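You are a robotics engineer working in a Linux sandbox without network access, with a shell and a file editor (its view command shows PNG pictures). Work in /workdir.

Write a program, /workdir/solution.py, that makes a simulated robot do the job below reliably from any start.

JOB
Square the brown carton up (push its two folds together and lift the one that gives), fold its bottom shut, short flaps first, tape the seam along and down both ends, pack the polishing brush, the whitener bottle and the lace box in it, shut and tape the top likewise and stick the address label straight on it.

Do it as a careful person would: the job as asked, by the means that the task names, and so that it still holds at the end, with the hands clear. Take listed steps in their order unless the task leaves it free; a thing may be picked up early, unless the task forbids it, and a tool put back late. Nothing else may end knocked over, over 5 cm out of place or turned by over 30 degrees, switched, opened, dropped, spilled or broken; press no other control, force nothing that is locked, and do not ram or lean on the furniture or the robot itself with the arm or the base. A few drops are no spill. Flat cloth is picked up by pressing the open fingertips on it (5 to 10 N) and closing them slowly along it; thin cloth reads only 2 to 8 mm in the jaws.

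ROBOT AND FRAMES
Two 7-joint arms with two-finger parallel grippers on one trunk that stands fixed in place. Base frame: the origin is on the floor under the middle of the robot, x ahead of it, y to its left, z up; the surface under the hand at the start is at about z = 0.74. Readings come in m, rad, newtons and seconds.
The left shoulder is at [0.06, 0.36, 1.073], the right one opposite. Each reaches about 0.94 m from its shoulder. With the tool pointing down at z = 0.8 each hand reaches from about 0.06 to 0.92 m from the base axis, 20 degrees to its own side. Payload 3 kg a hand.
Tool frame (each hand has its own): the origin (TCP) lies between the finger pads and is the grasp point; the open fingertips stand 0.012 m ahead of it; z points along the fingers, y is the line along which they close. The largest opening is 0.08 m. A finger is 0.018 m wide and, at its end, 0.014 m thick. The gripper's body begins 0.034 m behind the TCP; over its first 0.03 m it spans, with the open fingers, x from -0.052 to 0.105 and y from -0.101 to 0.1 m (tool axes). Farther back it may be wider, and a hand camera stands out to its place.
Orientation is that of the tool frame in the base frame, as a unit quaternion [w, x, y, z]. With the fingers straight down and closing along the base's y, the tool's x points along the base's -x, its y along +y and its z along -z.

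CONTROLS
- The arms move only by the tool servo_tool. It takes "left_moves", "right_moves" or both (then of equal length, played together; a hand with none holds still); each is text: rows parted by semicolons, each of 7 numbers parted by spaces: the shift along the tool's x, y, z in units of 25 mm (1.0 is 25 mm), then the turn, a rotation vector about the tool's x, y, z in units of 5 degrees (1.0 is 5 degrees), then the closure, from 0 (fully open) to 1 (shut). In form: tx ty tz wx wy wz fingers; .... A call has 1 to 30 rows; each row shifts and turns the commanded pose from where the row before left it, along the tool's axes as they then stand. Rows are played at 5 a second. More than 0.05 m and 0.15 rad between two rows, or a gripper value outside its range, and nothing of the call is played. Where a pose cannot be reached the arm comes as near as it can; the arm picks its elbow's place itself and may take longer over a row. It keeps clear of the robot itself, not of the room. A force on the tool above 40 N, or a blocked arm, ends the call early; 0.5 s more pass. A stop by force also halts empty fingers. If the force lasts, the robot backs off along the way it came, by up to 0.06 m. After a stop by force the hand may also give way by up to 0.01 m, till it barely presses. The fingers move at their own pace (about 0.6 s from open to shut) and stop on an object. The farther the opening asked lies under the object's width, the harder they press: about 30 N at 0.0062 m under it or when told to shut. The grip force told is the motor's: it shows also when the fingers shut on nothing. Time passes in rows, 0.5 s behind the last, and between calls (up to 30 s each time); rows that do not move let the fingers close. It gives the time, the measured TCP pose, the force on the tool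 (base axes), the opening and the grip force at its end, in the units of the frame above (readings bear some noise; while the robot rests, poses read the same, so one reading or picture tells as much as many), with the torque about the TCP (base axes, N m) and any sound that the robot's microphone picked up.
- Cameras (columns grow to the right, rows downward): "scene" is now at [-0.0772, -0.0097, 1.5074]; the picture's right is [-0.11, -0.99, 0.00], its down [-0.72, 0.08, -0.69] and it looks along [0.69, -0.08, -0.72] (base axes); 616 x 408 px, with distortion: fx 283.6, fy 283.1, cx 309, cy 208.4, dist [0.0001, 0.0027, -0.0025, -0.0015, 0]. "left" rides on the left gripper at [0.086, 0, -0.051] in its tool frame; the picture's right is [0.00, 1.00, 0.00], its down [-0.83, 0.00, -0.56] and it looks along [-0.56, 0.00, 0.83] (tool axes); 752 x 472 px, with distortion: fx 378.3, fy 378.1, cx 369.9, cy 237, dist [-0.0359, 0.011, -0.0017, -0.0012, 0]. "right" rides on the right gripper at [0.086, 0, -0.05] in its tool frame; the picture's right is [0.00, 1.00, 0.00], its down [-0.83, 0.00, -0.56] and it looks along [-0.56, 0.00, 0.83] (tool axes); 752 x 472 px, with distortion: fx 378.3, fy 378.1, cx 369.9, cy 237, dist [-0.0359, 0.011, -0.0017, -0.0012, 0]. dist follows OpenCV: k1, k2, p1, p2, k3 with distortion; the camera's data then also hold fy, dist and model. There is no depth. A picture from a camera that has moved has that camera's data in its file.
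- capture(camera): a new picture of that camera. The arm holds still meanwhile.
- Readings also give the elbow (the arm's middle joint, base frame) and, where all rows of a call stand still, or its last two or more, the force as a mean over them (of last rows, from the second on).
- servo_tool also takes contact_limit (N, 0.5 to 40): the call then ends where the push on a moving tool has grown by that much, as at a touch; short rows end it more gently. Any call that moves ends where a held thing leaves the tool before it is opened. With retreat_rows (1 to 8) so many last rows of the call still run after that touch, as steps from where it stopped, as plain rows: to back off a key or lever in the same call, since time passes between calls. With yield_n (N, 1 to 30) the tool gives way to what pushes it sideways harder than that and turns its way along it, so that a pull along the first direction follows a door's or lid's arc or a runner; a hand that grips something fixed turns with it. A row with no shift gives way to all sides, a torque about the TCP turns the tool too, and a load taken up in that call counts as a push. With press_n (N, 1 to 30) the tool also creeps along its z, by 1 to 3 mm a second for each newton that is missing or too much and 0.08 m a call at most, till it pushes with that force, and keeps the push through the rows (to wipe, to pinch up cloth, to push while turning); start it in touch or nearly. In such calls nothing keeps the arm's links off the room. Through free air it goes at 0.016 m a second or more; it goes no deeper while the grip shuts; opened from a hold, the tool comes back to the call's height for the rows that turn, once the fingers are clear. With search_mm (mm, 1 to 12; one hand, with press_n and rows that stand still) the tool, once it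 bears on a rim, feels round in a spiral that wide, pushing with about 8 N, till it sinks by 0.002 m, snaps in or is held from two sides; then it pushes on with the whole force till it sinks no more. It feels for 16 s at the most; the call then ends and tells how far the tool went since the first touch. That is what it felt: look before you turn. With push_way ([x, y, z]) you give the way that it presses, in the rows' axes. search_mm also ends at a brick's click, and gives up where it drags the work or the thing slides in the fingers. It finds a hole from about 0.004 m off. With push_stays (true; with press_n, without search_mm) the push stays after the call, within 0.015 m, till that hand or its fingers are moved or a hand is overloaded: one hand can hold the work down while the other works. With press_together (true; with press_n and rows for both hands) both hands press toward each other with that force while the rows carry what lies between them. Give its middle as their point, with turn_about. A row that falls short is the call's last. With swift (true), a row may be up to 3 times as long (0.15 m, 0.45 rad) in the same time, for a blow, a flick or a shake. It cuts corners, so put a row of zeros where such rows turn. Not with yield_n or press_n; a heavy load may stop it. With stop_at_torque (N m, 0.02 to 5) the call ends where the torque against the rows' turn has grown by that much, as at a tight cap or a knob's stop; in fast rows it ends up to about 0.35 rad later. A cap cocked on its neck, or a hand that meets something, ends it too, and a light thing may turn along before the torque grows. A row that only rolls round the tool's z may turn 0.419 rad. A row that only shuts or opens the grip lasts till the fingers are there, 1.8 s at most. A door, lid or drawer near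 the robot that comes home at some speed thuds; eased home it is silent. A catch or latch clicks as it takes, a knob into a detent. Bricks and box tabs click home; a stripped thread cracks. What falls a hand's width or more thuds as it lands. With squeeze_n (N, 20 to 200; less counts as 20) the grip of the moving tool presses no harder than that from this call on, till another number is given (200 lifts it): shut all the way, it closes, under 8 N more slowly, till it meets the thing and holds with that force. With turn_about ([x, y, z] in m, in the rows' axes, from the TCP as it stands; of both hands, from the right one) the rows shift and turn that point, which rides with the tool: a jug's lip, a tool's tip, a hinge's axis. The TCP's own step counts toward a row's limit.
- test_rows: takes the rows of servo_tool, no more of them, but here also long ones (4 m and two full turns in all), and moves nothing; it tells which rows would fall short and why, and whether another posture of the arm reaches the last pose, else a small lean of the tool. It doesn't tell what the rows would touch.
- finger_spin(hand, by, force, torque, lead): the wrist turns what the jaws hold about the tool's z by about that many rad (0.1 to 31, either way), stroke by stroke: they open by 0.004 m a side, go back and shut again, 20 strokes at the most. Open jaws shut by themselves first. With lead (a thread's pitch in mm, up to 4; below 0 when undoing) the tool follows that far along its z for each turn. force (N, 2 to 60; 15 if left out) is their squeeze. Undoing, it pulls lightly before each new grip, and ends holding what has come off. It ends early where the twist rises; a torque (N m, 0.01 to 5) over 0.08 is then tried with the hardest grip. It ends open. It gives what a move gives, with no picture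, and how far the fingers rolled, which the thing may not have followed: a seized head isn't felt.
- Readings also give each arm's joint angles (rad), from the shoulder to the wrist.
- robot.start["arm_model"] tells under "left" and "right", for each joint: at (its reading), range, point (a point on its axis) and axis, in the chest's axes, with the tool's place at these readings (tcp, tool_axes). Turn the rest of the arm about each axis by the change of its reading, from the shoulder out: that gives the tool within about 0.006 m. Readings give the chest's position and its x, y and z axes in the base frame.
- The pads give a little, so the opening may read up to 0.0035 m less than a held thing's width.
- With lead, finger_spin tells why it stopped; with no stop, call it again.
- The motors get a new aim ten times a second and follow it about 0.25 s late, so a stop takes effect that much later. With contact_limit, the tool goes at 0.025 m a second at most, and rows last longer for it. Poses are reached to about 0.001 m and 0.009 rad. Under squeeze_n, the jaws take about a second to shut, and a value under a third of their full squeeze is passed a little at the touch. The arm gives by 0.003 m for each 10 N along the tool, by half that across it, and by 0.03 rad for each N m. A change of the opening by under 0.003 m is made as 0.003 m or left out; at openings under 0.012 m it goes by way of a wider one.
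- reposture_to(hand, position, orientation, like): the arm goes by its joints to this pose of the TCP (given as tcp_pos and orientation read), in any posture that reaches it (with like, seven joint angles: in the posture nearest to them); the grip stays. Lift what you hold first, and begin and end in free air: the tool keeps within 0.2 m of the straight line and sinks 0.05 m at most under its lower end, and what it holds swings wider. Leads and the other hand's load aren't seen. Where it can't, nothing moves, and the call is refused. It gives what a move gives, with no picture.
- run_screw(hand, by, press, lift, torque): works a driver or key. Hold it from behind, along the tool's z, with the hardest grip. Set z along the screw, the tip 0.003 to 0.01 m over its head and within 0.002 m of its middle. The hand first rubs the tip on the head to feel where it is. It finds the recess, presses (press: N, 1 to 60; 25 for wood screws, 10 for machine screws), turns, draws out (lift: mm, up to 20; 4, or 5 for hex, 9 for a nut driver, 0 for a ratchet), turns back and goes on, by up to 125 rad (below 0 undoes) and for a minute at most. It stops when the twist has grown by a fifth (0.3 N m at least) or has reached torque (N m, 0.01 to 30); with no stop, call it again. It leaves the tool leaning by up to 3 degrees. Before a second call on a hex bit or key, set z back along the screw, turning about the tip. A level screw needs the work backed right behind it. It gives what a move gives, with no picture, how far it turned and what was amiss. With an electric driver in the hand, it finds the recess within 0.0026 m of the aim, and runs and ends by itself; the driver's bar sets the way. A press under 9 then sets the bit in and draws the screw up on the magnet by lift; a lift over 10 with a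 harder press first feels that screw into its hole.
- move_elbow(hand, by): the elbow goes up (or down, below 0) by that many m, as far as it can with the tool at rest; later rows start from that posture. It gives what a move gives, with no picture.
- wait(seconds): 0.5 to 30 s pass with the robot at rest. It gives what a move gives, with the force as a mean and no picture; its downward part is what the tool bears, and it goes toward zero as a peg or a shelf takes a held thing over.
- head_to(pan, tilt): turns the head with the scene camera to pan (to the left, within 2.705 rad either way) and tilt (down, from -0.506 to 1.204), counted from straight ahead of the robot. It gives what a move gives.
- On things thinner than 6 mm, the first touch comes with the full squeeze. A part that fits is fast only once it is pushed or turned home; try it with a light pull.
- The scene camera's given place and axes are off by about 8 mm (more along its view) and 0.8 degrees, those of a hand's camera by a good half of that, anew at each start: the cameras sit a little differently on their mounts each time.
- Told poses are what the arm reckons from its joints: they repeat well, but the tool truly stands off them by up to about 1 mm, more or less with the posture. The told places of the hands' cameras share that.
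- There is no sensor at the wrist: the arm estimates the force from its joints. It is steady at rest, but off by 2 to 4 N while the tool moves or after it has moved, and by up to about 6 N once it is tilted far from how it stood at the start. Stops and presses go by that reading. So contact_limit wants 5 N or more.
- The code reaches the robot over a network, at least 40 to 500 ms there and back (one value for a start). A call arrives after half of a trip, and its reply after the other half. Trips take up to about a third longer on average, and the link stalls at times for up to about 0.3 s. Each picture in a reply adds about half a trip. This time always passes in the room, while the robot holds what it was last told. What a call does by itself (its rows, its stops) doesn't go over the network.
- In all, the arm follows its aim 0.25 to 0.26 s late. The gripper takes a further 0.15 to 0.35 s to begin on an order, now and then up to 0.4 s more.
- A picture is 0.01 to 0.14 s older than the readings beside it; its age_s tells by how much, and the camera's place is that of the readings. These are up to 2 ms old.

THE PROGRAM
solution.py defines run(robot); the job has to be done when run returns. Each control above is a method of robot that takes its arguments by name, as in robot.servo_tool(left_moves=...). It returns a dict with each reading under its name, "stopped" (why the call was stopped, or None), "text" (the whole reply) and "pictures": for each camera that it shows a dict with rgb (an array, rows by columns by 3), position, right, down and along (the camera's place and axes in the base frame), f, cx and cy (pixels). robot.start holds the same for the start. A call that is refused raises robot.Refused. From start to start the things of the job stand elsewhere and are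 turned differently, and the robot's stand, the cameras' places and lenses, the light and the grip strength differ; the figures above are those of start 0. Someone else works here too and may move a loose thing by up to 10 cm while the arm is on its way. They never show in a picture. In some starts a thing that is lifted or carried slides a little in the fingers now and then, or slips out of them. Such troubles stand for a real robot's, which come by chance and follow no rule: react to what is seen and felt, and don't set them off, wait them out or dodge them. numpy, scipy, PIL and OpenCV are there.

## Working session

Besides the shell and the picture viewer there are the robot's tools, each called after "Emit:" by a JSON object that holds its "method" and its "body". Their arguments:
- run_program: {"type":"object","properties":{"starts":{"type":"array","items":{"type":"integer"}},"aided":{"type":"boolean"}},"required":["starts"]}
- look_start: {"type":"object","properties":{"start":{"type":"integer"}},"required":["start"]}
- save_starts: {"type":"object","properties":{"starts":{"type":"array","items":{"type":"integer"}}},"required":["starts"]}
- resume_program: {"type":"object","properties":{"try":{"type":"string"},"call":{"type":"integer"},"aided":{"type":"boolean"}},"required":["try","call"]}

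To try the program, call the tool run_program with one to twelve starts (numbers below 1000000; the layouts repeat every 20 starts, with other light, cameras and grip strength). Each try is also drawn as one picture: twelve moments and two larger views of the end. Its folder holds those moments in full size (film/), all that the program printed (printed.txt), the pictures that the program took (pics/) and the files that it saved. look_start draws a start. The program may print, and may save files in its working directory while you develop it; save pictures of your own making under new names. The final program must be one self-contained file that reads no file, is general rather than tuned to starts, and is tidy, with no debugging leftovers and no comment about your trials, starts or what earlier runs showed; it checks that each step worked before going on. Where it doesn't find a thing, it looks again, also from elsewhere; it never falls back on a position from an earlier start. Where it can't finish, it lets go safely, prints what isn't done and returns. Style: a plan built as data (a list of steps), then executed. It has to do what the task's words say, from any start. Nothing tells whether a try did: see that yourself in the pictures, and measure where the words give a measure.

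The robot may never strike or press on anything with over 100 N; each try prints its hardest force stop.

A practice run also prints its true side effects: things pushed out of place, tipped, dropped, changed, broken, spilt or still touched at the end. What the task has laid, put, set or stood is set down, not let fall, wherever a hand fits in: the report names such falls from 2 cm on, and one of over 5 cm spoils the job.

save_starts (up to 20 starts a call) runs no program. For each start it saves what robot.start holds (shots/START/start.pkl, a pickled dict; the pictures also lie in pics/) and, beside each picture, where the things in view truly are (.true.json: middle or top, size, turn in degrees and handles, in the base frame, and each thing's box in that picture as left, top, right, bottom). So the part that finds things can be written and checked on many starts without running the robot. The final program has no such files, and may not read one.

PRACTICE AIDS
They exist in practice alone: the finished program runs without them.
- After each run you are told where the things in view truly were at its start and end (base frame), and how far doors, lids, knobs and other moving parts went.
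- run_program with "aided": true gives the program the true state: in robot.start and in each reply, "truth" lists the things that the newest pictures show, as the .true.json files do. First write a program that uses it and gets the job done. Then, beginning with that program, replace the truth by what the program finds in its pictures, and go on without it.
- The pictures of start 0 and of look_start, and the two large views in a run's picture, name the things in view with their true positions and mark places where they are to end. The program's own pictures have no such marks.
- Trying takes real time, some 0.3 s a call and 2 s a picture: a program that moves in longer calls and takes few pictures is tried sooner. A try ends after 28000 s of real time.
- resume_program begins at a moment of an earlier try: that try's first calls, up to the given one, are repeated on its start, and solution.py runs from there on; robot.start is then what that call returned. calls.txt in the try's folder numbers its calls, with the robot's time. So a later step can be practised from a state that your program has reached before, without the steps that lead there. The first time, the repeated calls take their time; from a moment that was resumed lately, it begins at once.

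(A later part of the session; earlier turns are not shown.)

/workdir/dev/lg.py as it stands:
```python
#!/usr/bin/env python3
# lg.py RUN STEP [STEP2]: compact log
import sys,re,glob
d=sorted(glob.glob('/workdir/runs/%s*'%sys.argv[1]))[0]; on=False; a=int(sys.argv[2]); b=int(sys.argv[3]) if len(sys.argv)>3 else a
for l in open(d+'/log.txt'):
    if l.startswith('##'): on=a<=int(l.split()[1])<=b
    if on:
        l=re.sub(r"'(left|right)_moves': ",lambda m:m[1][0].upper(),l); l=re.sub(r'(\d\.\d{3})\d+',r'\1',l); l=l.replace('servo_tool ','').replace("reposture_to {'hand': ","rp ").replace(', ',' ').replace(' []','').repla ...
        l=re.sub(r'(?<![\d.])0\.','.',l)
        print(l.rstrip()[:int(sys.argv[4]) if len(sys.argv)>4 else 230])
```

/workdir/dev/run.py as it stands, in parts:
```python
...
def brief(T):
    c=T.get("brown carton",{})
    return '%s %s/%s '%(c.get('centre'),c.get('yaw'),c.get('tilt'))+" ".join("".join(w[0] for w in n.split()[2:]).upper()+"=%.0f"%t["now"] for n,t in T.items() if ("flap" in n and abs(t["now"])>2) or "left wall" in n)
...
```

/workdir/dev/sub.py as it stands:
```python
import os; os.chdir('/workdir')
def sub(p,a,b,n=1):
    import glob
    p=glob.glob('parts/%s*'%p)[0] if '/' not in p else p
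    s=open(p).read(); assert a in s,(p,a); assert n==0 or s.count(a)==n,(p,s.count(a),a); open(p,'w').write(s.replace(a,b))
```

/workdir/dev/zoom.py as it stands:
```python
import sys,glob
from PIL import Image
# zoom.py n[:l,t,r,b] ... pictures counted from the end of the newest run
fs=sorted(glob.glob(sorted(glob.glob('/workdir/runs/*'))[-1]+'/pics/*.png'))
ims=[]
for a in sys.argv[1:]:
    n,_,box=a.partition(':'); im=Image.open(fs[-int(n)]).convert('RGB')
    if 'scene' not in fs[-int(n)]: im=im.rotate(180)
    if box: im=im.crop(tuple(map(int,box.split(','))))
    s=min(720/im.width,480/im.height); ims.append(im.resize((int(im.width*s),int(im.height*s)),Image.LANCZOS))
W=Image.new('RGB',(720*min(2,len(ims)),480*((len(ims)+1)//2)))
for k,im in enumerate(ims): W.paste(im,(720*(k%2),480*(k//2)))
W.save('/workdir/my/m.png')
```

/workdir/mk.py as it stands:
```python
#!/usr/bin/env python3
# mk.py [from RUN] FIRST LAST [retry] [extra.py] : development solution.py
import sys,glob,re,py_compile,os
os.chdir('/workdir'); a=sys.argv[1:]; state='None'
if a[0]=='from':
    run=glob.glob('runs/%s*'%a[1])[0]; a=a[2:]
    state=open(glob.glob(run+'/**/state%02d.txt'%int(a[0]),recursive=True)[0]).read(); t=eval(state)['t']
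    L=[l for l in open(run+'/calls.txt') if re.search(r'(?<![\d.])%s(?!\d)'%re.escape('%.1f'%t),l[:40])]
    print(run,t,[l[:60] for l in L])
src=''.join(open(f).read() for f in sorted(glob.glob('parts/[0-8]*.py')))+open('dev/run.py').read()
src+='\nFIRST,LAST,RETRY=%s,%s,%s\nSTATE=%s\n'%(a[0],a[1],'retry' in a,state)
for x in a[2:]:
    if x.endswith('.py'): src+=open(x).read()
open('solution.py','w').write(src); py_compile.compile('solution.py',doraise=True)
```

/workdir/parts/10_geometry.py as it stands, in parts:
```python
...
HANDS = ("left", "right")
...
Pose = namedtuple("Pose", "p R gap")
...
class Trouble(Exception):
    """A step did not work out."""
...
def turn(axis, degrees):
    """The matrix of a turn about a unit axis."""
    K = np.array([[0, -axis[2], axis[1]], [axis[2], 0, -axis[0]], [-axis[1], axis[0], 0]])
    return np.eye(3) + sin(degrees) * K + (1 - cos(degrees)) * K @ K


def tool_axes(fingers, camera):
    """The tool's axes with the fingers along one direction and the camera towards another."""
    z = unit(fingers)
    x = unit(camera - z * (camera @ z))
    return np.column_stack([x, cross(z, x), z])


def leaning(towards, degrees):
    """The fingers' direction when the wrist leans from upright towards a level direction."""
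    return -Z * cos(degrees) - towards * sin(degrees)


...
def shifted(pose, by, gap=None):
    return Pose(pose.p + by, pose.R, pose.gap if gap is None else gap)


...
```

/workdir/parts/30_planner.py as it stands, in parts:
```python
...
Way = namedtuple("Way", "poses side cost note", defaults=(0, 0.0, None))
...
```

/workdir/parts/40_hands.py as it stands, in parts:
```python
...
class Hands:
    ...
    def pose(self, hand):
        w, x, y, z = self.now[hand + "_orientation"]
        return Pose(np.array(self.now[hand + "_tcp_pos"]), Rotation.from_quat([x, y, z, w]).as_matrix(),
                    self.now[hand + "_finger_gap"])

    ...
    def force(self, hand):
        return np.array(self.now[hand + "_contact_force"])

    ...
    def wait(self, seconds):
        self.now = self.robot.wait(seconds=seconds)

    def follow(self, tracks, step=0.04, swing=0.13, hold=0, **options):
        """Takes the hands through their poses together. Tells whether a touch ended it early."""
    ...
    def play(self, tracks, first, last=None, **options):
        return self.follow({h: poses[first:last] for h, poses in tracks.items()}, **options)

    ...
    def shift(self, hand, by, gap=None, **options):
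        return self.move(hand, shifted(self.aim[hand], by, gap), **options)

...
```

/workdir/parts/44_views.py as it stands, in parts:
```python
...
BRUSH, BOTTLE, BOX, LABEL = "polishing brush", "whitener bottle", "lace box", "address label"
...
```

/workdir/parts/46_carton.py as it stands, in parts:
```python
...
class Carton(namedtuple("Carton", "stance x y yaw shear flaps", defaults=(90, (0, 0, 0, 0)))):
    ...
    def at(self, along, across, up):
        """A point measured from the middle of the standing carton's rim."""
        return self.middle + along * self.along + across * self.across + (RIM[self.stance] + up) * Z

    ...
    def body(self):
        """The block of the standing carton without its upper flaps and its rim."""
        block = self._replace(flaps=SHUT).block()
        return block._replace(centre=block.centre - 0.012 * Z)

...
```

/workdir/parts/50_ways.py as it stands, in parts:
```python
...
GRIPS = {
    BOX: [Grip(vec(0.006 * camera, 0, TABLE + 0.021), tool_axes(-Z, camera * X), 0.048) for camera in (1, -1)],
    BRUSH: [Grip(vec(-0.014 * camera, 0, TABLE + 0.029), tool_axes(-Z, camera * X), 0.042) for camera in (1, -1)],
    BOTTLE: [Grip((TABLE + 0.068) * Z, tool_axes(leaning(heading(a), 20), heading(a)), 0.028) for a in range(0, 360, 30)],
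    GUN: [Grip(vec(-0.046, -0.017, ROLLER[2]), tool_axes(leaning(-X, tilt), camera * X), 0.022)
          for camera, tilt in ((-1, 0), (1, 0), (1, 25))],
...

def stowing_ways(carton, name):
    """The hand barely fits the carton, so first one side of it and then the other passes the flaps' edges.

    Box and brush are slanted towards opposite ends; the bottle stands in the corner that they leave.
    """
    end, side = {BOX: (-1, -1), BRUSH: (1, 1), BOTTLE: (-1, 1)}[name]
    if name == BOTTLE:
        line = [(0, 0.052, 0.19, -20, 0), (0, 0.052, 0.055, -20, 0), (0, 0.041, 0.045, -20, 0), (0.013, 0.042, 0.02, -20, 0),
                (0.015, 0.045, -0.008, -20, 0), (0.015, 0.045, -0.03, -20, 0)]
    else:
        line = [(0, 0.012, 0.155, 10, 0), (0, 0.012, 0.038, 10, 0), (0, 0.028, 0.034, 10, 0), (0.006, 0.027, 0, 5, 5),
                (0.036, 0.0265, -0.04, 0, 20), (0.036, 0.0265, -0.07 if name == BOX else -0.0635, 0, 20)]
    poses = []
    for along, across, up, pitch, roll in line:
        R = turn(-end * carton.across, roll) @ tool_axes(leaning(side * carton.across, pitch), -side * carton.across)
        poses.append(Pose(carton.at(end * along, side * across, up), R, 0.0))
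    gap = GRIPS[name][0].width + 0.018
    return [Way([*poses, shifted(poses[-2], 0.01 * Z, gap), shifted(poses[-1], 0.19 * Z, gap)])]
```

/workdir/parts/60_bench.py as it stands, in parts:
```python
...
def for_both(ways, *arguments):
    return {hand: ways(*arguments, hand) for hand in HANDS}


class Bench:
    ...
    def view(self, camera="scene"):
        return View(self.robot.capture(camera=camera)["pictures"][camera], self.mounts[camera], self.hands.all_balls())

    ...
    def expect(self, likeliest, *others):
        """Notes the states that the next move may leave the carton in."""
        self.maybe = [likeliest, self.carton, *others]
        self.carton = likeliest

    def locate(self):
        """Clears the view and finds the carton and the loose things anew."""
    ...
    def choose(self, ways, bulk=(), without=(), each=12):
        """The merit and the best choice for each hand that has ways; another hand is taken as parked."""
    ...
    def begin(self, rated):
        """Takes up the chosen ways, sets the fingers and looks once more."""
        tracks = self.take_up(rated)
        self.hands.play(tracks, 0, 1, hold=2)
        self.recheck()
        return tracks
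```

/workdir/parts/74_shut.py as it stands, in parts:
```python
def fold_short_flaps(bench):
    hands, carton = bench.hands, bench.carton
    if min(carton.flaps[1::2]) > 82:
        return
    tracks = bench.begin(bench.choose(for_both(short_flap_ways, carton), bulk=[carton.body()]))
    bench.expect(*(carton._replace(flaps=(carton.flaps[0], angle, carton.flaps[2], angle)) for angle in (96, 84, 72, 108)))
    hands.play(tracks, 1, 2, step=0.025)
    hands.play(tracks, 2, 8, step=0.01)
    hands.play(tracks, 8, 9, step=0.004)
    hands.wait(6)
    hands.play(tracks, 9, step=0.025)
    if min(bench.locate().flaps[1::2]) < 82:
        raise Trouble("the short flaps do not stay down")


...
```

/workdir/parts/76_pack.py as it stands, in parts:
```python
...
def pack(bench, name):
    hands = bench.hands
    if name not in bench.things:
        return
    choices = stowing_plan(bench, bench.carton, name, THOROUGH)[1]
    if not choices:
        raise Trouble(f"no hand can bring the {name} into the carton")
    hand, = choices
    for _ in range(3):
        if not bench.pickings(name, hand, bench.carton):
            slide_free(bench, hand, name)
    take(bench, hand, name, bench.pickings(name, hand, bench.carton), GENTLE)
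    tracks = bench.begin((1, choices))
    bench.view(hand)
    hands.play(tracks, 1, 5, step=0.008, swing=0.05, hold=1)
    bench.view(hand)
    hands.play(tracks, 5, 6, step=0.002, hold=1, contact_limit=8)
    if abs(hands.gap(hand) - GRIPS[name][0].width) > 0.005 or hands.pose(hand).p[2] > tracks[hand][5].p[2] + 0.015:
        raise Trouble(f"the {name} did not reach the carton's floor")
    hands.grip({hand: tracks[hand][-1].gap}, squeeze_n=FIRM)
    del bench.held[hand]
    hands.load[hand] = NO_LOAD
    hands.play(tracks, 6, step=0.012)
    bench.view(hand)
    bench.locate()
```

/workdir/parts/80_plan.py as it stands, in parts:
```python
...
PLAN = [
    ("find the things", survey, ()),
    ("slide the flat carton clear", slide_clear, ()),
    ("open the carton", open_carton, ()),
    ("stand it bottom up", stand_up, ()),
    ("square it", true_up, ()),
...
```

Emit:
{"method": "resume_program", "body": {"try": "054_start5", "call": 354, "aided": true}}

```text
start 5: the program ran to its end; ended at 887 s after 24 calls; force stops 1, the hardest at 56 N; side effects: wj carton back top is still touched; wj carton front top is still touched; picture: runs/056_start5/film.png
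truly, at the start (base frame, m): brown carton middle [0.514, -0.248, 0.742], turned -89.0 degrees; polishing brush middle [0.385, -0.021, 0.759], turned -164.0 degrees; brown carton inside top [0.469, -0.249, 0.828], turned -89.0 degrees; whitener bottle middle [0.37, 0.09, 0.775], turned -24.0 degrees; lace box middle [0.462, 0.131, 0.755], turned 178.0 degrees; address label middle [0.523, -0.015, 0.815], turned -87.0 degrees; label feeder middle [0.549, -0.013, 0.777], turned -87.0 degrees; brown carton back bottom flap middle [0.423, -0.42, 0.752], turned to 0.0 degrees (shut 90.0, open 0.0); brown carton front bottom flap middle [0.42, -0.25, 0.742], turned to 0.0 degrees (shut 90.0, open 0.0); brown carton left bottom flap middle [0.423, -0.215, 0.749], turned to 0.0 degrees (shut 90.0, open 0.0); brown carton back wall middle [0.517, -0.418, 0.752], turned to 178.0 degrees (shut 90.0, open 0.0); brown carton left wall middle [0.513, -0.213, 0.749], turned to 2.0 degrees (shut 90.0, open 0.0); brown carton back top flap middle [0.61, -0.416, 0.752], turned to 0.0 degrees (shut 90.0, open 0.0); brown carton front top flap middle [0.608, -0.247, 0.742], turned to 0.0 degrees (shut 90.0, open 0.0); brown carton left top flap middle [0.603, -0.212, 0.749], turned to 0.0 degrees (shut 90.0, open 0.0); steel rod middle [0.505, 0.302, 0.762], turned 0.0 degrees
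truly, at the end (base frame, m): brown carton middle [0.352, -0.194, 0.792], turned 50.0 degrees; address label middle [0.523, -0.015, 0.815], turned -87.0 degrees; brown carton front top flap middle [0.357, -0.199, 0.886], turned to 9.3 degrees (shut 90.0, open 0.0); brown carton back top flap middle [0.479, -0.299, 0.885], turned to 11.8 degrees (shut 90.0, open 0.0); brown carton back wall middle [0.486, -0.305, 0.792], turned to 90.4 degrees (shut 90.0, open 0.0); brown carton left top flap middle [0.367, -0.311, 0.849], turned to 76.7 degrees (shut 90.0, open 0.0); brown carton left wall middle [0.341, -0.343, 0.792], turned to 89.6 degrees (shut 90.0, open 0.0); brown carton right wall middle [0.497, -0.156, 0.792], turned to 89.6 degrees (shut 90.0, open 0.0); label feeder middle [0.549, -0.013, 0.777], turned -87.0 degrees; leaflet middle [0.798, -0.245, 0.873], turned -96.0 degrees; red tape gun middle [0.579, -0.651, 0.769], turned 8.0 degrees
truly, parts that move: brown carton back bottom flap turns from 90 (shut) to 0 (open) degrees: 0 at the start, 0 to 90.3 on the way, 90.2 at the end; brown carton front bottom flap turns from 90 (shut) to 0 (open) degrees: 0 at the start, 0 to 90.3 on the way, 90.2 at the end; brown carton left bottom flap turns from 90 (shut) to 0 (open) degrees: 0 at the start, 0 to 90.2 on the way, 90 at the end; brown carton back wall turns from 90 (shut) to 0 (open) degrees: 178 at the start, 90.4 to 178 on the way, 90.4 at the end; brown carton left wall turns from 90 (shut) to 0 (open) degrees: 2 at the start, 2 to 89.6 on the way, 89.6 at the end; brown carton back top flap turns from 90 (shut) to 0 (open) degrees: 0 at the start, -1.5 to 11.8 on the way, 11.8 at the end; brown carton front top flap turns from 90 (shut) to 0 (open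) degrees: 0 at the start, -1.5 to 9.4 on the way, 9.3 at the end; brown carton left top flap turns from 90 (shut) to 0 (open) degrees: 0 at the start, -1.2 to 127.7 on the way, 76.7 at the end
15 fold the top's short f t=871 real 38 cpu 3 upright 0.4161 -0.2473 yaw -129.8 sh 90.0 fl [ -0. 105.  -0. 108.] | [0.351, -0.193, 0.792] 50.0/90 LTF=77 LW=90 RTF=100
FAILED 16 fold the top's long flaps Trouble('stopped in row 6 (left hand): the force on the tool passed its limit at 56 N (the readings are from after the stop); the commanded pose is now the measured one') ['fold_long_flaps:1624', 'play:389', 'follow:376']
16 fold the top's long fl t=886 real 10 cpu 1 upright 0.4161 -0.2473 yaw -129.8 sh 90.0 fl [48 90 48 90] | [0.352, -0.194, 0.792] 50.0/90 FTF=9 BTF=12 LTF=77 RTF=100 FBF=90 BBF=90 LW=90 LBF=90
```

```bash
cd /workdir && python3 dev/lg.py 056 15 16 200; python3 dev/zoom.py 3:300,160,500,300 4
```

```text
## 15 fold the top's short flaps
831.6 rp 'right'} l p[.419 .400 1.200] F[.8 -.8 .2] g45.5/0 r p[.420 -.599 1.250] F[-1.1 .6 .2] g60.1/0
834.3 rp 'left'} l p[.548 .021 1.162] F[.3 .4 .2] g45.5/0 r p[.420 -.599 1.250] F[.1 1.6 -.6] g60.1/0
837.3 rp 'left'} l p[.284 -.371 .978] F[.7 .7 1.2] g45.5/0 r p[.420 -.599 1.250] F[-.7 1.1 -.2] g60.1/0
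841.8 rp 'right'} l p[.284 -.371 .978] F[1.0 .5 .0] g45.5/0 r p[.556 -.106 .978] F[.5 .5 1.3] g60.1/0
843.5 {L3 R3} l p[.284 -.371 .978] F[1.1 .5 .0] g79.6/0 r p[.556 -.106 .978] F[.5 .5 1.2] g80.1/0
843.5 capture 'scene'} [.356 -.184 .792] 50.0/90 LW=90 RBF=91 LBF=90
845.3 {L3 R3} l p[.284 -.371 .918] F[.0 .2 1.8] g79.6/0 r p[.555 -.106 .918] F[-2.4 .7 1.1] g80.1/0
849.6 {L18 R18} l p[.330 -.321 .824] F[.9 4.1 18.2] g79.8/1 r p[.512 -.157 .816] F[-1.4 -.7 4.7] g80.1/0
851.2 {L4 R4} l p[.324 -.331 .824] F[5.8 10.9 16.8] g80.1/3 r p[.522 -.146 .813] F[-3.7 -2.1 -1.3] g80.1/0
857.9 wait {'seconds': 6} l p[.324 -.331 .824] F[5.9 10.7 16.5] g80.1/2 r p[.522 -.146 .813] F[-3.4 -1.7 -1.1] g80.1/0
860.5 {L9 R9} l p[.319 -.330 .978] F[.5 -.2 -.1] g79.6/0 r p[.521 -.148 .977] F[.0 1.0 .2] g80.1/0
863.6 rp 'right'} l p[.319 -.330 .978] F[.2 .1 .8] g79.6/0 r p[.461 -.359 1.353] F[-.3 2.8 .4] g80.1/0
865.0 rp 'right'} l p[.319 -.330 .978] F[.4 -.2 .0] g79.6/0 r p[.419 -.400 1.199] F[-.2 .3 .7] g80.1/0
868.3 rp 'left'} l p[.393 -.179 1.104] F[.3 -.7 -.3] g79.6/0 r p[.420 -.400 1.200] F[.0 .9 -.4] g80.1/0
870.7 rp 'left'} l p[.419 .400 1.199] F[.6 .5 1.8] g79.6/0 r p[.420 -.399 1.200] F[.0 .6 1.4] g80.1/0
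870.7 capture 'scene'} [.351 -.193 .792] 50.0/90 LTF=77 LW=90 RTF=100
## 16 fold the top's long flaps
874.8 rp 'right'} l p[.42 .400 1.2] F[-.3 .4 .4] g79.6/0 r p[.483 -.365 1.101] F[-.3 -1.4 1.5] g80.1/0
877.4 rp 'right'} l p[.419 .400 1.200] F[-.9 -.5 -.1] g79.6/0 r p[.517 -.332 .979] F[-2.2 -1.7 .9] g80.1/0
879.6 rp 'left'} l p[.315 -.164 .980] F[1.0 1.4 .9] g79.6/0 r p[.517 -.331 .979] F[-.7 -1.0 -.1] g80.1/0
881.9 {L3 R3} l p[.316 -.163 .980] F[1.4 1.9 .9] g.0/35 r p[.517 -.331 .979] F[-.8 -1.0 -.1] g.0/34
881.9 capture 'scene'} [.351 -.193 .792] 50.0/90 LTF=77 RTF=100 BBF=90 FBF=90 LW=90 RBF=90
884.5 {L5 R5} l p[.335 -.179 .921] F[.5 .9 .2] g.0/35 r p[.497 -.315 .920] F[.7 -1.4 .5] g.0/34
886.4 {L16 R16} l p[.347 -.195 .915] F[-4.8 4.6 2.5] g7.8/0 r p[.485 -.305 .922] F[3.8 -5.8 1.8] g.0/34 ['stops so far: 1 the hardest at 56 N' 'stopped in row 6 (left hand): the force on the tool pass
886.4 capture 'scene'} [.352 -.194 .792] 50.0/90 FTF=9 BTF=12 LTF=77 RTF=100 FBF=90 BBF=90 LW=90 LBF=90
```

View /workdir/my/m.png

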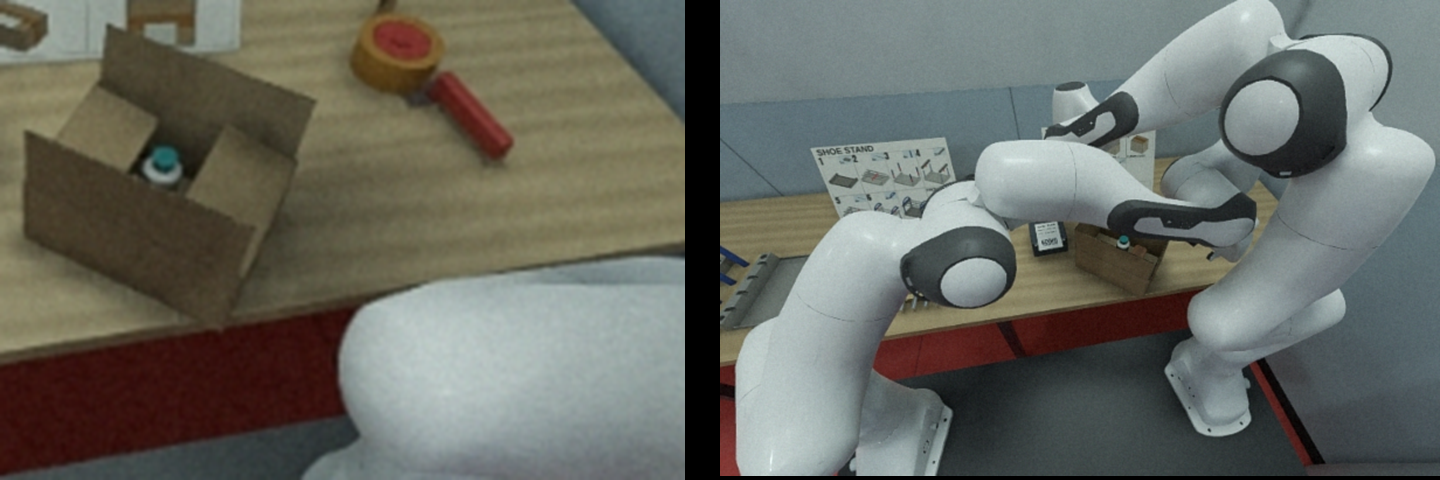

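```bash
cd /workdir
cat > dev/e57.py <<'E'

def exp(bench):
    hands, carton = bench.hands, bench.carton
    tracks = bench.begin(bench.choose(for_both(short_flap_ways, carton), bulk=[carton.body()]))
    hands.play(tracks, 1, 2, step=0.025)
    hands.play(tracks, 2, 7, step=0.01)
    hands.follow({h: [shifted(p[6], -0.026*Z)] for h, p in tracks.items()}, step=0.005)
    def look(tag):
        for h in HANDS: bench.robot.capture(camera=h); print(tag, h, '%.0f' % bench.robot.t, brief(bench.robot.T), hands.force(h))
    look('in')
    for secs in (20, 40, 120):
        for _ in range(secs // 20): hands.wait(20)
        hands.play(tracks, -2, -1, step=0.02); hands.shift('left', 0.03*Z); hands.shift('right', 0.03*Z)
        look('out %d' % secs); hands.wait(15); look('later')
        hands.follow({h: [shifted(p[6], -0.026*Z)] for h, p in tracks.items()}, step=0.008)
PLAN[15] = ('exp', exp, ())
E
./mk.py from 054 15 16 dev/e57.py
```

```text
runs/054_start5 827.4 ['353 827.4 s reposture_to\n']
```

Emit:
{"method": "resume_program", "body": {"try": "054_start5", "call": 354, "aided": true}}

```text
start 5: the program ran to its end; ended at 1107 s after 47 calls; force stops 0; side effects: wj carton left top is still touched; wj carton right top is still touched; picture: runs/057_start5/film.png
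truly, at the start (base frame, m): brown carton middle [0.514, -0.248, 0.742], turned -89.0 degrees; polishing brush middle [0.385, -0.021, 0.759], turned -164.0 degrees; brown carton inside top [0.469, -0.249, 0.828], turned -89.0 degrees; whitener bottle middle [0.37, 0.09, 0.775], turned -24.0 degrees; lace box middle [0.462, 0.131, 0.755], turned 178.0 degrees; address label middle [0.523, -0.015, 0.815], turned -87.0 degrees; label feeder middle [0.549, -0.013, 0.777], turned -87.0 degrees; brown carton back bottom flap middle [0.423, -0.42, 0.752], turned to 0.0 degrees (shut 90.0, open 0.0); brown carton front bottom flap middle [0.42, -0.25, 0.742], turned to 0.0 degrees (shut 90.0, open 0.0); brown carton left bottom flap middle [0.423, -0.215, 0.749], turned to 0.0 degrees (shut 90.0, open 0.0); brown carton back wall middle [0.517, -0.418, 0.752], turned to 178.0 degrees (shut 90.0, open 0.0); brown carton left wall middle [0.513, -0.213, 0.749], turned to 2.0 degrees (shut 90.0, open 0.0); brown carton back top flap middle [0.61, -0.416, 0.752], turned to 0.0 degrees (shut 90.0, open 0.0); brown carton front top flap middle [0.608, -0.247, 0.742], turned to 0.0 degrees (shut 90.0, open 0.0); brown carton left top flap middle [0.603, -0.212, 0.749], turned to 0.0 degrees (shut 90.0, open 0.0); steel rod middle [0.505, 0.302, 0.762], turned 0.0 degrees
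truly, at the end (base frame, m): brown carton middle [0.356, -0.184, 0.792], turned 50.0 degrees; polishing brush middle [0.4, -0.282, 0.766], turned -40.0 degrees; brown carton inside top [0.422, -0.24, 0.748], turned 50.0 degrees; whitener bottle middle [0.465, -0.259, 0.779], turned 117.0 degrees; lace box middle [0.415, -0.194, 0.761], turned -37.0 degrees; address label middle [0.523, -0.015, 0.815], turned -87.0 degrees; brown carton right wall middle [0.502, -0.146, 0.792], turned to 89.6 degrees (shut 90.0, open 0.0); brown carton right top flap middle [0.479, -0.173, 0.814], turned to 125.1 degrees (shut 90.0, open 0.0); brown carton left wall middle [0.344, -0.332, 0.792], turned to 89.6 degrees (shut 90.0, open 0.0); brown carton left top flap middle [0.367, -0.305, 0.814], turned to 125.6 degrees (shut 90.0, open 0.0); brown carton right bottom flap middle [0.474, -0.179, 0.745], turned to 89.7 degrees (shut 90.0, open 0.0); brown carton left bottom flap middle [0.372, -0.299, 0.745], turned to 89.7 degrees (shut 90.0, open 0.0); brown carton back wall middle [0.489, -0.295, 0.792], turned to 90.4 degrees (shut 90.0, open 0.0); brown carton back bottom flap middle [0.456, -0.267, 0.742], turned to 90.0 degrees (shut 90.0, open 0.0); brown carton back top flap middle [0.49, -0.296, 0.886], turned to -1.4 degrees (shut 90.0, open 0.0); brown carton front top flap middle [0.355, -0.183, 0.886], turned to -1.4 degrees (shut 90.0, open 0.0)
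truly, parts that move: brown carton back bottom flap turns from 90 (shut) to 0 (open) degrees: 0 at the start, 0 to 90.3 on the way, 90 at the end; brown carton front bottom flap turns from 90 (shut) to 0 (open) degrees: 0 at the start, 0 to 90.3 on the way, 90.2 at the end; brown carton left bottom flap turns from 90 (shut) to 0 (open) degrees: 0 at the start, 0 to 90.2 on the way, 89.7 at the end; brown carton back wall turns from 90 (shut) to 0 (open) degrees: 178 at the start, 90.4 to 178 on the way, 90.4 at the end; brown carton left wall turns from 90 (shut) to 0 (open) degrees: 2 at the start, 2 to 89.6 on the way, 89.6 at the end; brown carton back top flap turns from 90 (shut) to 0 (open) degrees: 0 at the start, -1.5 to 0 on the way, -1.4 at the end; brown carton front top flap turns from 90 (shut) to 0 (open) degrees: 0 at the start, -1.5 to 0 on the way, -1.4 at the end; brown carton left top flap turns from 90 (shut) to 0 (open) degrees: 0 at the start, -1.2 to 125.7 on the way, 125.6 at the end
in left 851 [0.356, -0.184, 0.792] 50.0/90 RTF=124 LW=90 LTF=122 RBF=90 LBF=90 BBF=90 [-0.4  0.4  5. ]
in right 851 [0.356, -0.184, 0.792] 50.0/90 RTF=124 LW=90 LTF=122 RBF=90 LBF=90 BBF=90 FBF=90 [-0.7  1.9  5.3]
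out 20 left 875 [0.356, -0.184, 0.792] 50.0/90 RTF=75 LTF=74 LW=90 RBF=90 LBF=90 BBF=90 [ 0.7 -0.1  0.6]
out 20 right 875 [0.356, -0.184, 0.792] 50.0/90 RTF=75 LTF=74 LW=90 RBF=90 LBF=90 BBF=90 [-1.9  2.  -0.8]
later left 892 [0.356, -0.184, 0.792] 50.0/90 RTF=75 LTF=74 LW=90 RBF=90 LBF=90 BBF=90 [0.8 0.4 0.3]
later right 892 [0.356, -0.184, 0.792] 50.0/90 RTF=75 LTF=74 LW=90 RBF=90 LBF=90 BBF=90 [-2.5  2.   0.2]
out 40 left 940 [0.356, -0.184, 0.792] 50.0/90 RTF=76 LTF=76 LW=90 RBF=90 LBF=90 BBF=90 [-0.3 -0.1  0.2]
out 40 right 940 [0.356, -0.184, 0.792] 50.0/90 RTF=76 LTF=76 LW=90 RBF=90 LBF=90 BBF=90 [1.  2.1 0.7]
later left 956 [0.356, -0.184, 0.792] 50.0/90 RTF=76 LTF=76 LW=90 RBF=90 LBF=90 BBF=90 [-0.3 -0.1  0.2]
later right 956 [0.356, -0.184, 0.792] 50.0/90 RTF=76 LTF=76 LW=90 RBF=90 LBF=90 BBF=90 [0.9 2.1 0.4]
out 120 left 1087 [0.356, -0.184, 0.792] 50.0/90 RTF=76 LTF=76 LW=90 RBF=90 LBF=90 BBF=90 [-0.1  0.9  0.2]
out 120 right 1087 [0.356, -0.184, 0.792] 50.0/90 RTF=76 LTF=76 LW=90 RBF=90 LBF=90 BBF=90 [1.  1.6 0.5]
later left 1104 [0.356, -0.184, 0.792] 50.0/90 RTF=76 LTF=76 LW=90 RBF=90 LBF=90 BBF=90 [-0.2  0.9  0.2]
later right 1104 [0.356, -0.184, 0.792] 50.0/90 RTF=76 LTF=76 LW=90 RBF=90 LBF=90 BBF=90 [0.9 1.6 0.7]
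15 exp t=1107 real 247 cpu 2 upright 0.4203 -0.2393 yaw -130.8 sh 90.0 fl [-2.  2.  0.  1.] | [0.356, -0.184, 0.792] 50.0/90 RTF=125 LW=90 LTF=126 RBF=90 LBF=90 BBF=90
```

```bash
cd /workdir
python3 - <<'E'
exec(open('dev/sub.py').read())
s=open('parts/50_ways.py').read()
a=s.index('def stowing_ways')
s=s[:a]+'''ENTRY = [(0, 0.012, 0.155, 10, 0), (0, 0.012, 0.038, 10, 0), (0, 0.028, 0.034, 10, 0), (0.006, 0.027, 0, 5, 5)]
STOWAGE = {
    BOX: (-1, -1, [*ENTRY, (0.028, 0.0265, -0.04, 0, 18), (0.028, 0.0265, -0.06, 0, 18), (0.028, 0.0265, -0.07, 0, 18)]),
    BRUSH: (1, 1, [*ENTRY, (0.033, 0.0265, -0.04, 0, 18), (0.033, 0.0265, -0.055, 0, 18), (0.021, 0.0265, -0.061, 0, 11),
                   (0.021, 0.0265, -0.068, 0, 11)]),
    BOTTLE: (-1, 1, [(0, 0.052, 0.19, -20, 0), (0, 0.052, 0.055, -20, 0), (0, 0.041, 0.045, -20, 0), (0.022, 0.042, 0.02, -20, 7),
                     (0.023, 0.045, -0.016, -20, 7), (0.018, 0.045, -0.021, -20, 0), (0.018, 0.045, -0.031, -20, 0)]),
}


def stowing_ways(carton, name):
    """The hand barely fits the carton, so first one side of it and then the other passes the flaps' edges.

    The things end close together in the middle, where the short flaps do not sweep.
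    """
    end, side, line = STOWAGE[name]
    poses = []
    for along, across, up, pitch, roll in line:
        R = turn(-end * carton.across, roll) @ tool_axes(leaning(side * carton.across, pitch), -side * carton.across)
        poses.append(Pose(carton.at(end * along, side * across, up), R, 0.0))
    return [Way(poses + [shifted(poses[-1], up * Z, GRIPS[name][0].width + 0.016) for up in (0.04, 0.19)])]
'''
open('parts/50_ways.py','w').write(s)
sub('76','''    hands.play(tracks, 1, 5, step=0.008, swing=0.05, hold=1)
    bench.view(hand)
    hands.play(tracks, 5, 6, step=0.002, hold=1, contact_limit=8)
''','''    hands.play(tracks, 1, 5, step=0.008, swing=0.05)
    hands.play(tracks, 5, -3, step=0.003, swing=0.03, contact_limit=12)
    hands.play(tracks, -3, -2, step=0.0015, hold=1, contact_limit=8)
    bench.view(hand)
''')
sub('76','tracks[hand][5].p[2] + 0.015','tracks[hand][-3].p[2] + 0.012')
sub('76','''    hands.play(tracks, 6, step=0.012)
''','''    hands.play(tracks, -2, step=0.012)
''')
sub('76','''    bench.view(hand)
    hands.play(tracks, 1, 5,''','''    hands.play(tracks, 1, 5,''')
sub('74','''    bench.expect(*(carton._replace(flaps=(carton.flaps[0], angle, carton.flaps[2], angle)) for angle in (96, 84, 72, 108)))
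    hands.play(tracks, 1, 2, step=0.025)
    hands.play(tracks, 2, 8, step=0.01)
    hands.play(tracks, 8, 9, step=0.004)
    hands.wait(6)
''','''    bench.expect(*(carton._replace(flaps=(carton.flaps[0], a, carton.flaps[2], b)) for a in (96, 76) for b in (96, 76)))
    hands.play(tracks, 1, 2, step=0.025)
    hands.play(tracks, 2, 7, step=0.01)
    hands.play(tracks, 7, 9, step=0.004)
    hands.wait(8)
    if max(hands.pose(hand).p[2] - hands.aim[hand].p[2] for hand in HANDS) > 0.005:
        raise Trouble("something is in the way of a short flap")
''')
E
./mk.py from 050 13 17
```

```text
runs/050_start5 708.1 ['296 708.1 s reposture_to\n']
```

Emit:
{"method": "resume_program", "body": {"try": "050_start5", "call": 297, "aided": true}}

```text
start 5: the program ran to its end; ended at 931 s after 96 calls; force stops 0; side effects: none; picture: runs/058_start5/film.png
truly, at the start (base frame, m): brown carton middle [0.514, -0.248, 0.742], turned -89.0 degrees; polishing brush middle [0.385, -0.021, 0.759], turned -164.0 degrees; brown carton inside top [0.469, -0.249, 0.828], turned -89.0 degrees; whitener bottle middle [0.37, 0.09, 0.775], turned -24.0 degrees; lace box middle [0.462, 0.131, 0.755], turned 178.0 degrees; address label middle [0.523, -0.015, 0.815], turned -87.0 degrees; label feeder middle [0.549, -0.013, 0.777], turned -87.0 degrees; brown carton back bottom flap middle [0.423, -0.42, 0.752], turned to 0.0 degrees (shut 90.0, open 0.0); brown carton front bottom flap middle [0.42, -0.25, 0.742], turned to 0.0 degrees (shut 90.0, open 0.0); brown carton left bottom flap middle [0.423, -0.215, 0.749], turned to 0.0 degrees (shut 90.0, open 0.0); brown carton back wall middle [0.517, -0.418, 0.752], turned to 178.0 degrees (shut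 90.0, open 0.0); brown carton left wall middle [0.513, -0.213, 0.749], turned to 2.0 degrees (shut 90.0, open 0.0); brown carton back top flap middle [0.61, -0.416, 0.752], turned to 0.0 degrees (shut 90.0, open 0.0); brown carton front top flap middle [0.608, -0.247, 0.742], turned to 0.0 degrees (shut 90.0, open 0.0); brown carton left top flap middle [0.603, -0.212, 0.749], turned to 0.0 degrees (shut 90.0, open 0.0); steel rod middle [0.505, 0.302, 0.762], turned 0.0 degrees
truly, at the end (base frame, m): brown carton middle [0.356, -0.185, 0.792], turned 50.0 degrees; polishing brush middle [0.412, -0.267, 0.765], turned -42.0 degrees; brown carton inside top [0.423, -0.241, 0.748], turned 50.0 degrees; whitener bottle middle [0.468, -0.257, 0.781], turned 118.0 degrees; lace box middle [0.415, -0.195, 0.762], turned -37.0 degrees; address label middle [0.523, -0.015, 0.815], turned -87.0 degrees; brown carton back top flap middle [0.465, -0.276, 0.872], turned to 47.6 degrees (shut 90.0, open 0.0); brown carton left top flap middle [0.372, -0.301, 0.837], turned to 92.3 degrees (shut 90.0, open 0.0); brown carton front top flap middle [0.379, -0.204, 0.874], turned to 43.7 degrees (shut 90.0, open 0.0); brown carton left wall middle [0.345, -0.334, 0.792], turned to 89.6 degrees (shut 90.0, open 0.0); brown carton back wall middle [0.49, -0.296, 0.792], turned to 90.4 degrees (shut 90.0, open 0.0); brown carton right top flap middle [0.474, -0.181, 0.838], turned to 91.7 degrees (shut 90.0, open 0.0); steel rod middle [0.505, 0.404, 0.762], turned 0.0 degrees; steel rod middle [0.505, 0.37, 0.762], turned 0.0 degrees; steel rod middle [0.505, 0.438, 0.762], turned 0.0 degrees
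truly, parts that move: brown carton back bottom flap turns from 90 (shut) to 0 (open) degrees: 0 at the start, 0 to 90.3 on the way, 90.2 at the end; brown carton front bottom flap turns from 90 (shut) to 0 (open) degrees: 0 at the start, 0 to 90.4 on the way, 90.2 at the end; brown carton left bottom flap turns from 90 (shut) to 0 (open) degrees: 0 at the start, 0 to 91.6 on the way, 89.9 at the end; brown carton back wall turns from 90 (shut) to 0 (open) degrees: 178 at the start, 90.4 to 178 on the way, 90.4 at the end; brown carton left wall turns from 90 (shut) to 0 (open) degrees: 2 at the start, 2 to 89.6 on the way, 89.6 at the end; brown carton back top flap turns from 90 (shut) to 0 (open) degrees: 0 at the start, -1.5 to 83.1 on the way, 47.6 at the end; brown carton front top flap turns from 90 (shut) to 0 (open) degrees: 0 at the start, -1.4 to 77 on the way, 43.7 at the end; brown carton left top flap turns from 90 (shut) to 0 (open) degrees: 0 at the start, -1.2 to 152.5 on the way, 92.3 at the end
polishing brush seen [ 0.002 -0.002 -0.502] 0.9855195110484251 0.8860012317936018
13 pack the polishing bru t=794 real 70 cpu 5 upright 0.4213 -0.2407 yaw -129.7 sh 90.0 fl [-2.  3.  0.  1.] | [0.357, -0.185, 0.792] 50.0/90 LW=90
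whitener bottle seen [ 0.002 -0.001 -6.558] 0.9150485436893204 1.0236951873660747
14 pack the whitener bott t=846 real 48 cpu 2 upright 0.4210 -0.2405 yaw -129.8 sh 90.0 fl [-2.  3. -0.  0.] | [0.357, -0.185, 0.792] 50.0/90 LW=90
15 fold the top's short f t=896 real 44 cpu 3 upright 0.4196 -0.2412 yaw -129.3 sh 90.0 fl [-0. 95. -1. 82.] | [0.356, -0.185, 0.792] 50.0/90 LTF=92 LW=90 RTF=92
16 fold the top's long fl t=930 real 30 cpu 2 upright 0.4191 -0.2397 yaw -130.3 sh 90.0 fl [49. 90. 49. 90.] | [0.356, -0.185, 0.792] 50.0/90 BTF=48 LTF=92 FTF=44 LW=90 RTF=92
```

```bash
cd /workdir
python3 - <<'E'
exec(open('dev/sub.py').read())
sub('74','''    if min(carton.flaps[1::2]) > 82:
        return
''','')
sub('74','if min(bench.locate().flaps[1::2]) < 82:','if min(bench.locate().flaps[1::2]) < 60:')
E
./mk.py from 058 17 18
```

```text
runs/058_start5 930.3 ['392 930.3 s reposture_to\n']
```

Emit:
{"method": "resume_program", "body": {"try": "058_start5", "call": 393, "aided": true}}

```text
start 5: the program ran to its end; ended at 1014 s after 39 calls; force stops 0; side effects: wj carton back top is still touched; wj carton front top is still touched; wj gun is still touched; picture: runs/059_start5/film.png
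truly, at the start (base frame, m): brown carton middle [0.514, -0.248, 0.742], turned -89.0 degrees; polishing brush middle [0.385, -0.021, 0.759], turned -164.0 degrees; brown carton inside top [0.469, -0.249, 0.828], turned -89.0 degrees; whitener bottle middle [0.37, 0.09, 0.775], turned -24.0 degrees; lace box middle [0.462, 0.131, 0.755], turned 178.0 degrees; address label middle [0.523, -0.015, 0.815], turned -87.0 degrees; label feeder middle [0.549, -0.013, 0.777], turned -87.0 degrees; brown carton back bottom flap middle [0.423, -0.42, 0.752], turned to 0.0 degrees (shut 90.0, open 0.0); brown carton front bottom flap middle [0.42, -0.25, 0.742], turned to 0.0 degrees (shut 90.0, open 0.0); brown carton left bottom flap middle [0.423, -0.215, 0.749], turned to 0.0 degrees (shut 90.0, open 0.0); brown carton back wall middle [0.517, -0.418, 0.752], turned to 178.0 degrees (shut 90.0, open 0.0); brown carton left wall middle [0.513, -0.213, 0.749], turned to 2.0 degrees (shut 90.0, open 0.0); brown carton back top flap middle [0.61, -0.416, 0.752], turned to 0.0 degrees (shut 90.0, open 0.0); brown carton front top flap middle [0.608, -0.247, 0.742], turned to 0.0 degrees (shut 90.0, open 0.0); brown carton left top flap middle [0.603, -0.212, 0.749], turned to 0.0 degrees (shut 90.0, open 0.0); steel rod middle [0.505, 0.302, 0.762], turned 0.0 degrees
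truly, at the end (base frame, m): brown carton middle [0.355, -0.186, 0.792], turned 50.0 degrees; polishing brush middle [0.411, -0.268, 0.765], turned -42.0 degrees; whitener bottle middle [0.467, -0.258, 0.781], turned 117.0 degrees; address label middle [0.523, -0.015, 0.815], turned -87.0 degrees; brown carton front top flap middle [0.388, -0.214, 0.843], turned to 90.4 degrees (shut 90.0, open 0.0); brown carton back top flap middle [0.455, -0.27, 0.843], turned to 90.4 degrees (shut 90.0, open 0.0); red tape gun middle [0.359, -0.31, 1.001], turned 49.0 degrees; brown carton right wall middle [0.501, -0.149, 0.792], turned to 89.6 degrees (shut 90.0, open 0.0); brown carton left top flap middle [0.371, -0.302, 0.837], turned to 92.4 degrees (shut 90.0, open 0.0); brown carton left wall middle [0.343, -0.335, 0.792], turned to 89.6 degrees (shut 90.0, open 0.0); label feeder middle [0.549, -0.013, 0.777], turned -87.0 degrees; leaflet middle [0.798, -0.245, 0.873], turned -96.0 degrees
truly, parts that move: brown carton back bottom flap turns from 90 (shut) to 0 (open) degrees: 0 at the start, 0 to 90.3 on the way, 90.2 at the end; brown carton front bottom flap turns from 90 (shut) to 0 (open) degrees: 0 at the start, 0 to 90.4 on the way, 90.2 at the end; brown carton left bottom flap turns from 90 (shut) to 0 (open) degrees: 0 at the start, 0 to 91.6 on the way, 89.9 at the end; brown carton back wall turns from 90 (shut) to 0 (open) degrees: 178 at the start, 90.4 to 178 on the way, 90.4 at the end; brown carton left wall turns from 90 (shut) to 0 (open) degrees: 2 at the start, 2 to 89.6 on the way, 89.6 at the end; brown carton back top flap turns from 90 (shut) to 0 (open) degrees: 0 at the start, -1.5 to 90.4 on the way, 90.4 at the end; brown carton front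 top flap turns from 90 (shut) to 0 (open) degrees: 0 at the start, -1.4 to 90.4 on the way, 90.4 at the end; brown carton left top flap turns from 90 (shut) to 0 (open) degrees: 0 at the start, -1.2 to 152.5 on the way, 92.4 at the end
tape gun seen [ 0.    -0.002 -0.311] 0.7557648876738381 1.0031297321366524
FAILED 17 tape the top Trouble('the left hand does not rest on shut flaps') ['tape_seam:1772', 'press_down:1748']
17 tape the top t=1013 real 121 cpu 3 upright 0.4191 -0.2397 yaw -130.3 sh 90.0 fl [90 90 90 90] | [0.355, -0.186, 0.792] 50.0/90 RTF=92 FTF=90 BTF=90 LTF=92 LW=90
```

```bash
cd /workdir && python3 dev/lg.py 059 17 17 190
```

```text
## 17 tape the top
933.2 rp 'right'} l p[.42 .399 1.2] F[-.3 1.0 .8] g.0/35 r p[.560 -.467 1.063] F[-1.0 1.1 1.2] g.0/34
935.1 rp 'right'} l p[.420 .399 1.199] F[.5 .1 1.2] g.0/35 r p[.534 -.674 .879] F[-.2 3.6 .2] g.0/34
937.1 {R3} l p[.419 .399 1.2] F[.5 .1 1.2] g.0/34 r p[.534 -.674 .879] F[-.4 3.6 .1] g57.7/0
937.1 capture 'scene'} [.356 -.185 .792] 50.0/90 LW=90 BTF=48 LTF=92 LBF=90 BBF=90
937.1 capture 'right'} [.356 -.185 .792] 50.0/90 LW=90 BTF=48 LTF=92
940.1 {R4} l p[.419 .399 1.2] F[.6 .1 .5] g.0/35 r p[.534 -.676 .825] F[.3 2.5 .6] g57.7/0
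943.3 {R12 'contact_limit': 10} l p[.419 .399 1.2] F[-.2 .8 .6] g.0/35 r p[.533 -.676 .770] F[-1.7 2.4 .6] g57.7/0
945.8 {R7 'squeeze_n': 200} l p[.42 .399 1.2] F[-.1 .6 .5] g.0/36 r p[.533 -.676 .770] F[-3.7 3.5 4.2] g22.1/45
948.1 {R8} l p[.420 .399 1.199] F[-.3 .3 .2] g.0/35 r p[.533 -.675 .880] F[-1.8 2.3 -3.2] g22.1/45
950.5 rp 'right'} l p[.42 .399 1.2] F[-.7 -.2 .5] g.0/35 r p[.723 -.580 1.144] F[-3.3 3.2 -4.6] g22.1/45
952.6 rp 'right'} l p[.420 .399 1.2] F[.0 .0 .4] g.0/35 r p[.758 -.415 1.427] F[-2.5 4.7 -4.7] g22.1/45
955.4 rp 'right'} l p[.419 .399 1.2] F[.1 -.7 .3] g.0/35 r p[.689 -.269 1.330] F[-2.2 1.1 -2.9] g22.1/45
957.6 rp 'right'} l p[.419 .399 1.2] F[-.2 -.8 .4] g.0/35 r p[.545 -.089 1.076] F[-2.0 -4.5 -3.3] g22.1/45
957.6 capture 'scene'} [.356 -.185 .792] 50.0/90 RTF=92 FTF=44 BTF=48 LTF=92 LW=90
960.7 {L4} l p[.420 .399 1.199] F[-.3 -.6 .4] g80.1/0 r p[.545 -.09 1.077] F[-1.8 -4.6 -3.5] g22.1/45
963.7 rp 'left'} l p[.330 -.094 1.134] F[-.3 -.2 .5] g80.1/0 r p[.545 -.09 1.077] F[-.9 -3.5 -3.4] g22.1/45
965.8 rp 'left'} l p[.355 -.315 .946] F[.1 .6 1.0] g80.1/0 r p[.545 -.089 1.077] F[-.5 -2.8 -3.4] g22.1/45
967.6 {L2} l p[.354 -.316 .907] F[1.0 2.0 .8] g80.1/0 r p[.545 -.089 1.077] F[-.8 -2.4 -3.8] g22.1/46
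971.2 {L14} l p[.355 -.317 .856] F[.1 -1.3 12.1] g57.2/0 r p[.545 -.089 1.077] F[-.9 -2.6 -3.8] g22.1/45
973.1 {R6} l p[.355 -.317 .856] F[.4 -1.0 11.4] g57.5/0 r p[.532 -.105 .979] F[-2.1 -3.9 -2.6] g22.1/45
977.6 {R19} l p[.354 -.318 .856] F[.0 -2.8 11.0] g57.7/0 r p[.512 -.128 1.061] F[-1.4 -4.0 -4.9] g22.1/45 ['heard: rip snap rip rip']
978.7 {R2} l p[.354 -.318 .856] F[-.1 -2.9 10.8] g57.7/0 r p[.511 -.130 1.058] F[-1.1 -4.8 -5.8] g22.1/45
979.9 {R2} l p[.354 -.318 .856] F[.1 -2.9 10.8] g57.7/0 r p[.511 -.130 1.055] F[-2.1 -3.7 -4.2] g22.1/45
981.0 {R2} l p[.354 -.318 .856] F[.1 -2.9 10.8] g57.7/0 r p[.510 -.130 1.053] F[-1.7 -3.0 -3.4] g22.1/45
982.1 {R2} l p[.354 -.318 .856] F[.1 -2.9 10.8] g57.7/0 r p[.511 -.130 1.049] F[-1.6 -3.9 -3.9] g22.1/45
983.3 {R2} l p[.354 -.318 .856] F[.1 -2.9 10.9] g57.7/0 r p[.510 -.130 1.047] F[-1.2 -4.6 -3.0] g22.1/45
984.4 {R2} l p[.354 -.318 .855] F[1.0 -4.3 10.1] g57.7/0 r p[.511 -.130 1.046] F[-1.9 -5.2 4.2] g22.1/45
987.7 {R13} l p[.354 -.318 .855] F[.9 -4.1 8.8] g57.7/0 r p[.462 -.188 1.048] F[.0 -2.1 11.3] g22.1/45 ['heard: rip']
989.5 {L5} l p[.354 -.315 .946] F[.5 -.2 -.6] g79.8/0 r p[.462 -.188 1.048] F[-.2 -2.0 11.9] g22.1/45
992.4 rp 'left'} l p[.231 -.295 1.081] F[.3 .1 -.1] g79.8/0 r p[.462 -.188 1.048] F[-.9 -2.5 11.8] g22.1/45
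994.5 rp 'left'} l p[.436 -.027 1.295] F[-.4 1.0 -.4] g79.8/0 r p[.462 -.188 1.048] F[-1.1 -2.1 11.7] g22.1/45
997.1 rp 'left'} l p[.421 .398 1.200] F[1.3 .5 -.5] g79.8/0 r p[.462 -.188 1.048] F[-1.5 -2.7 11.8] g22.1/44
1003.2 {R27} l p[.420 .399 1.200] F[-.3 .0 1.6] g79.8/0 r p[.332 -.342 1.029] F[-1.4 -1.7 8.4] g21.8/46 ['heard: rip rip rip']
1006.4 {L4} l p[.420 .399 1.200] F[.0 .1 1.5] g.0/35 r p[.332 -.342 1.029] F[-.8 -2.5 7.8] g21.8/45
1008.3 rp 'left'} l p[.555 .108 1.098] F[.4 1.1 .1] g.0/34 r p[.332 -.342 1.029] F[-1.3 -2.6 7.3] g21.8/45
1010.1 rp 'left'} l p[.451 -.197 .911] F[-.3 -.9 .8] g.0/34 r p[.332 -.342 1.029] F[-1.4 -1.5 8.1] g21.8/45
1011.2 {L2} l p[.451 -.197 .877] F[-.3 .6 1.2] g.0/34 r p[.332 -.342 1.029] F[-1.9 -2.1 8.6] g21.8/45
1013.2 {L6} l p[.451 -.197 .857] F[-1.6 3.4 13.0] g.0/35 r p[.332 -.342 1.029] F[-1.5 -2.0 7.9] g21.8/45
1013.2 capture 'scene'} [.355 -.186 .792] 50.0/90 FTF=90 BTF=90 LTF=92 LW=90
```

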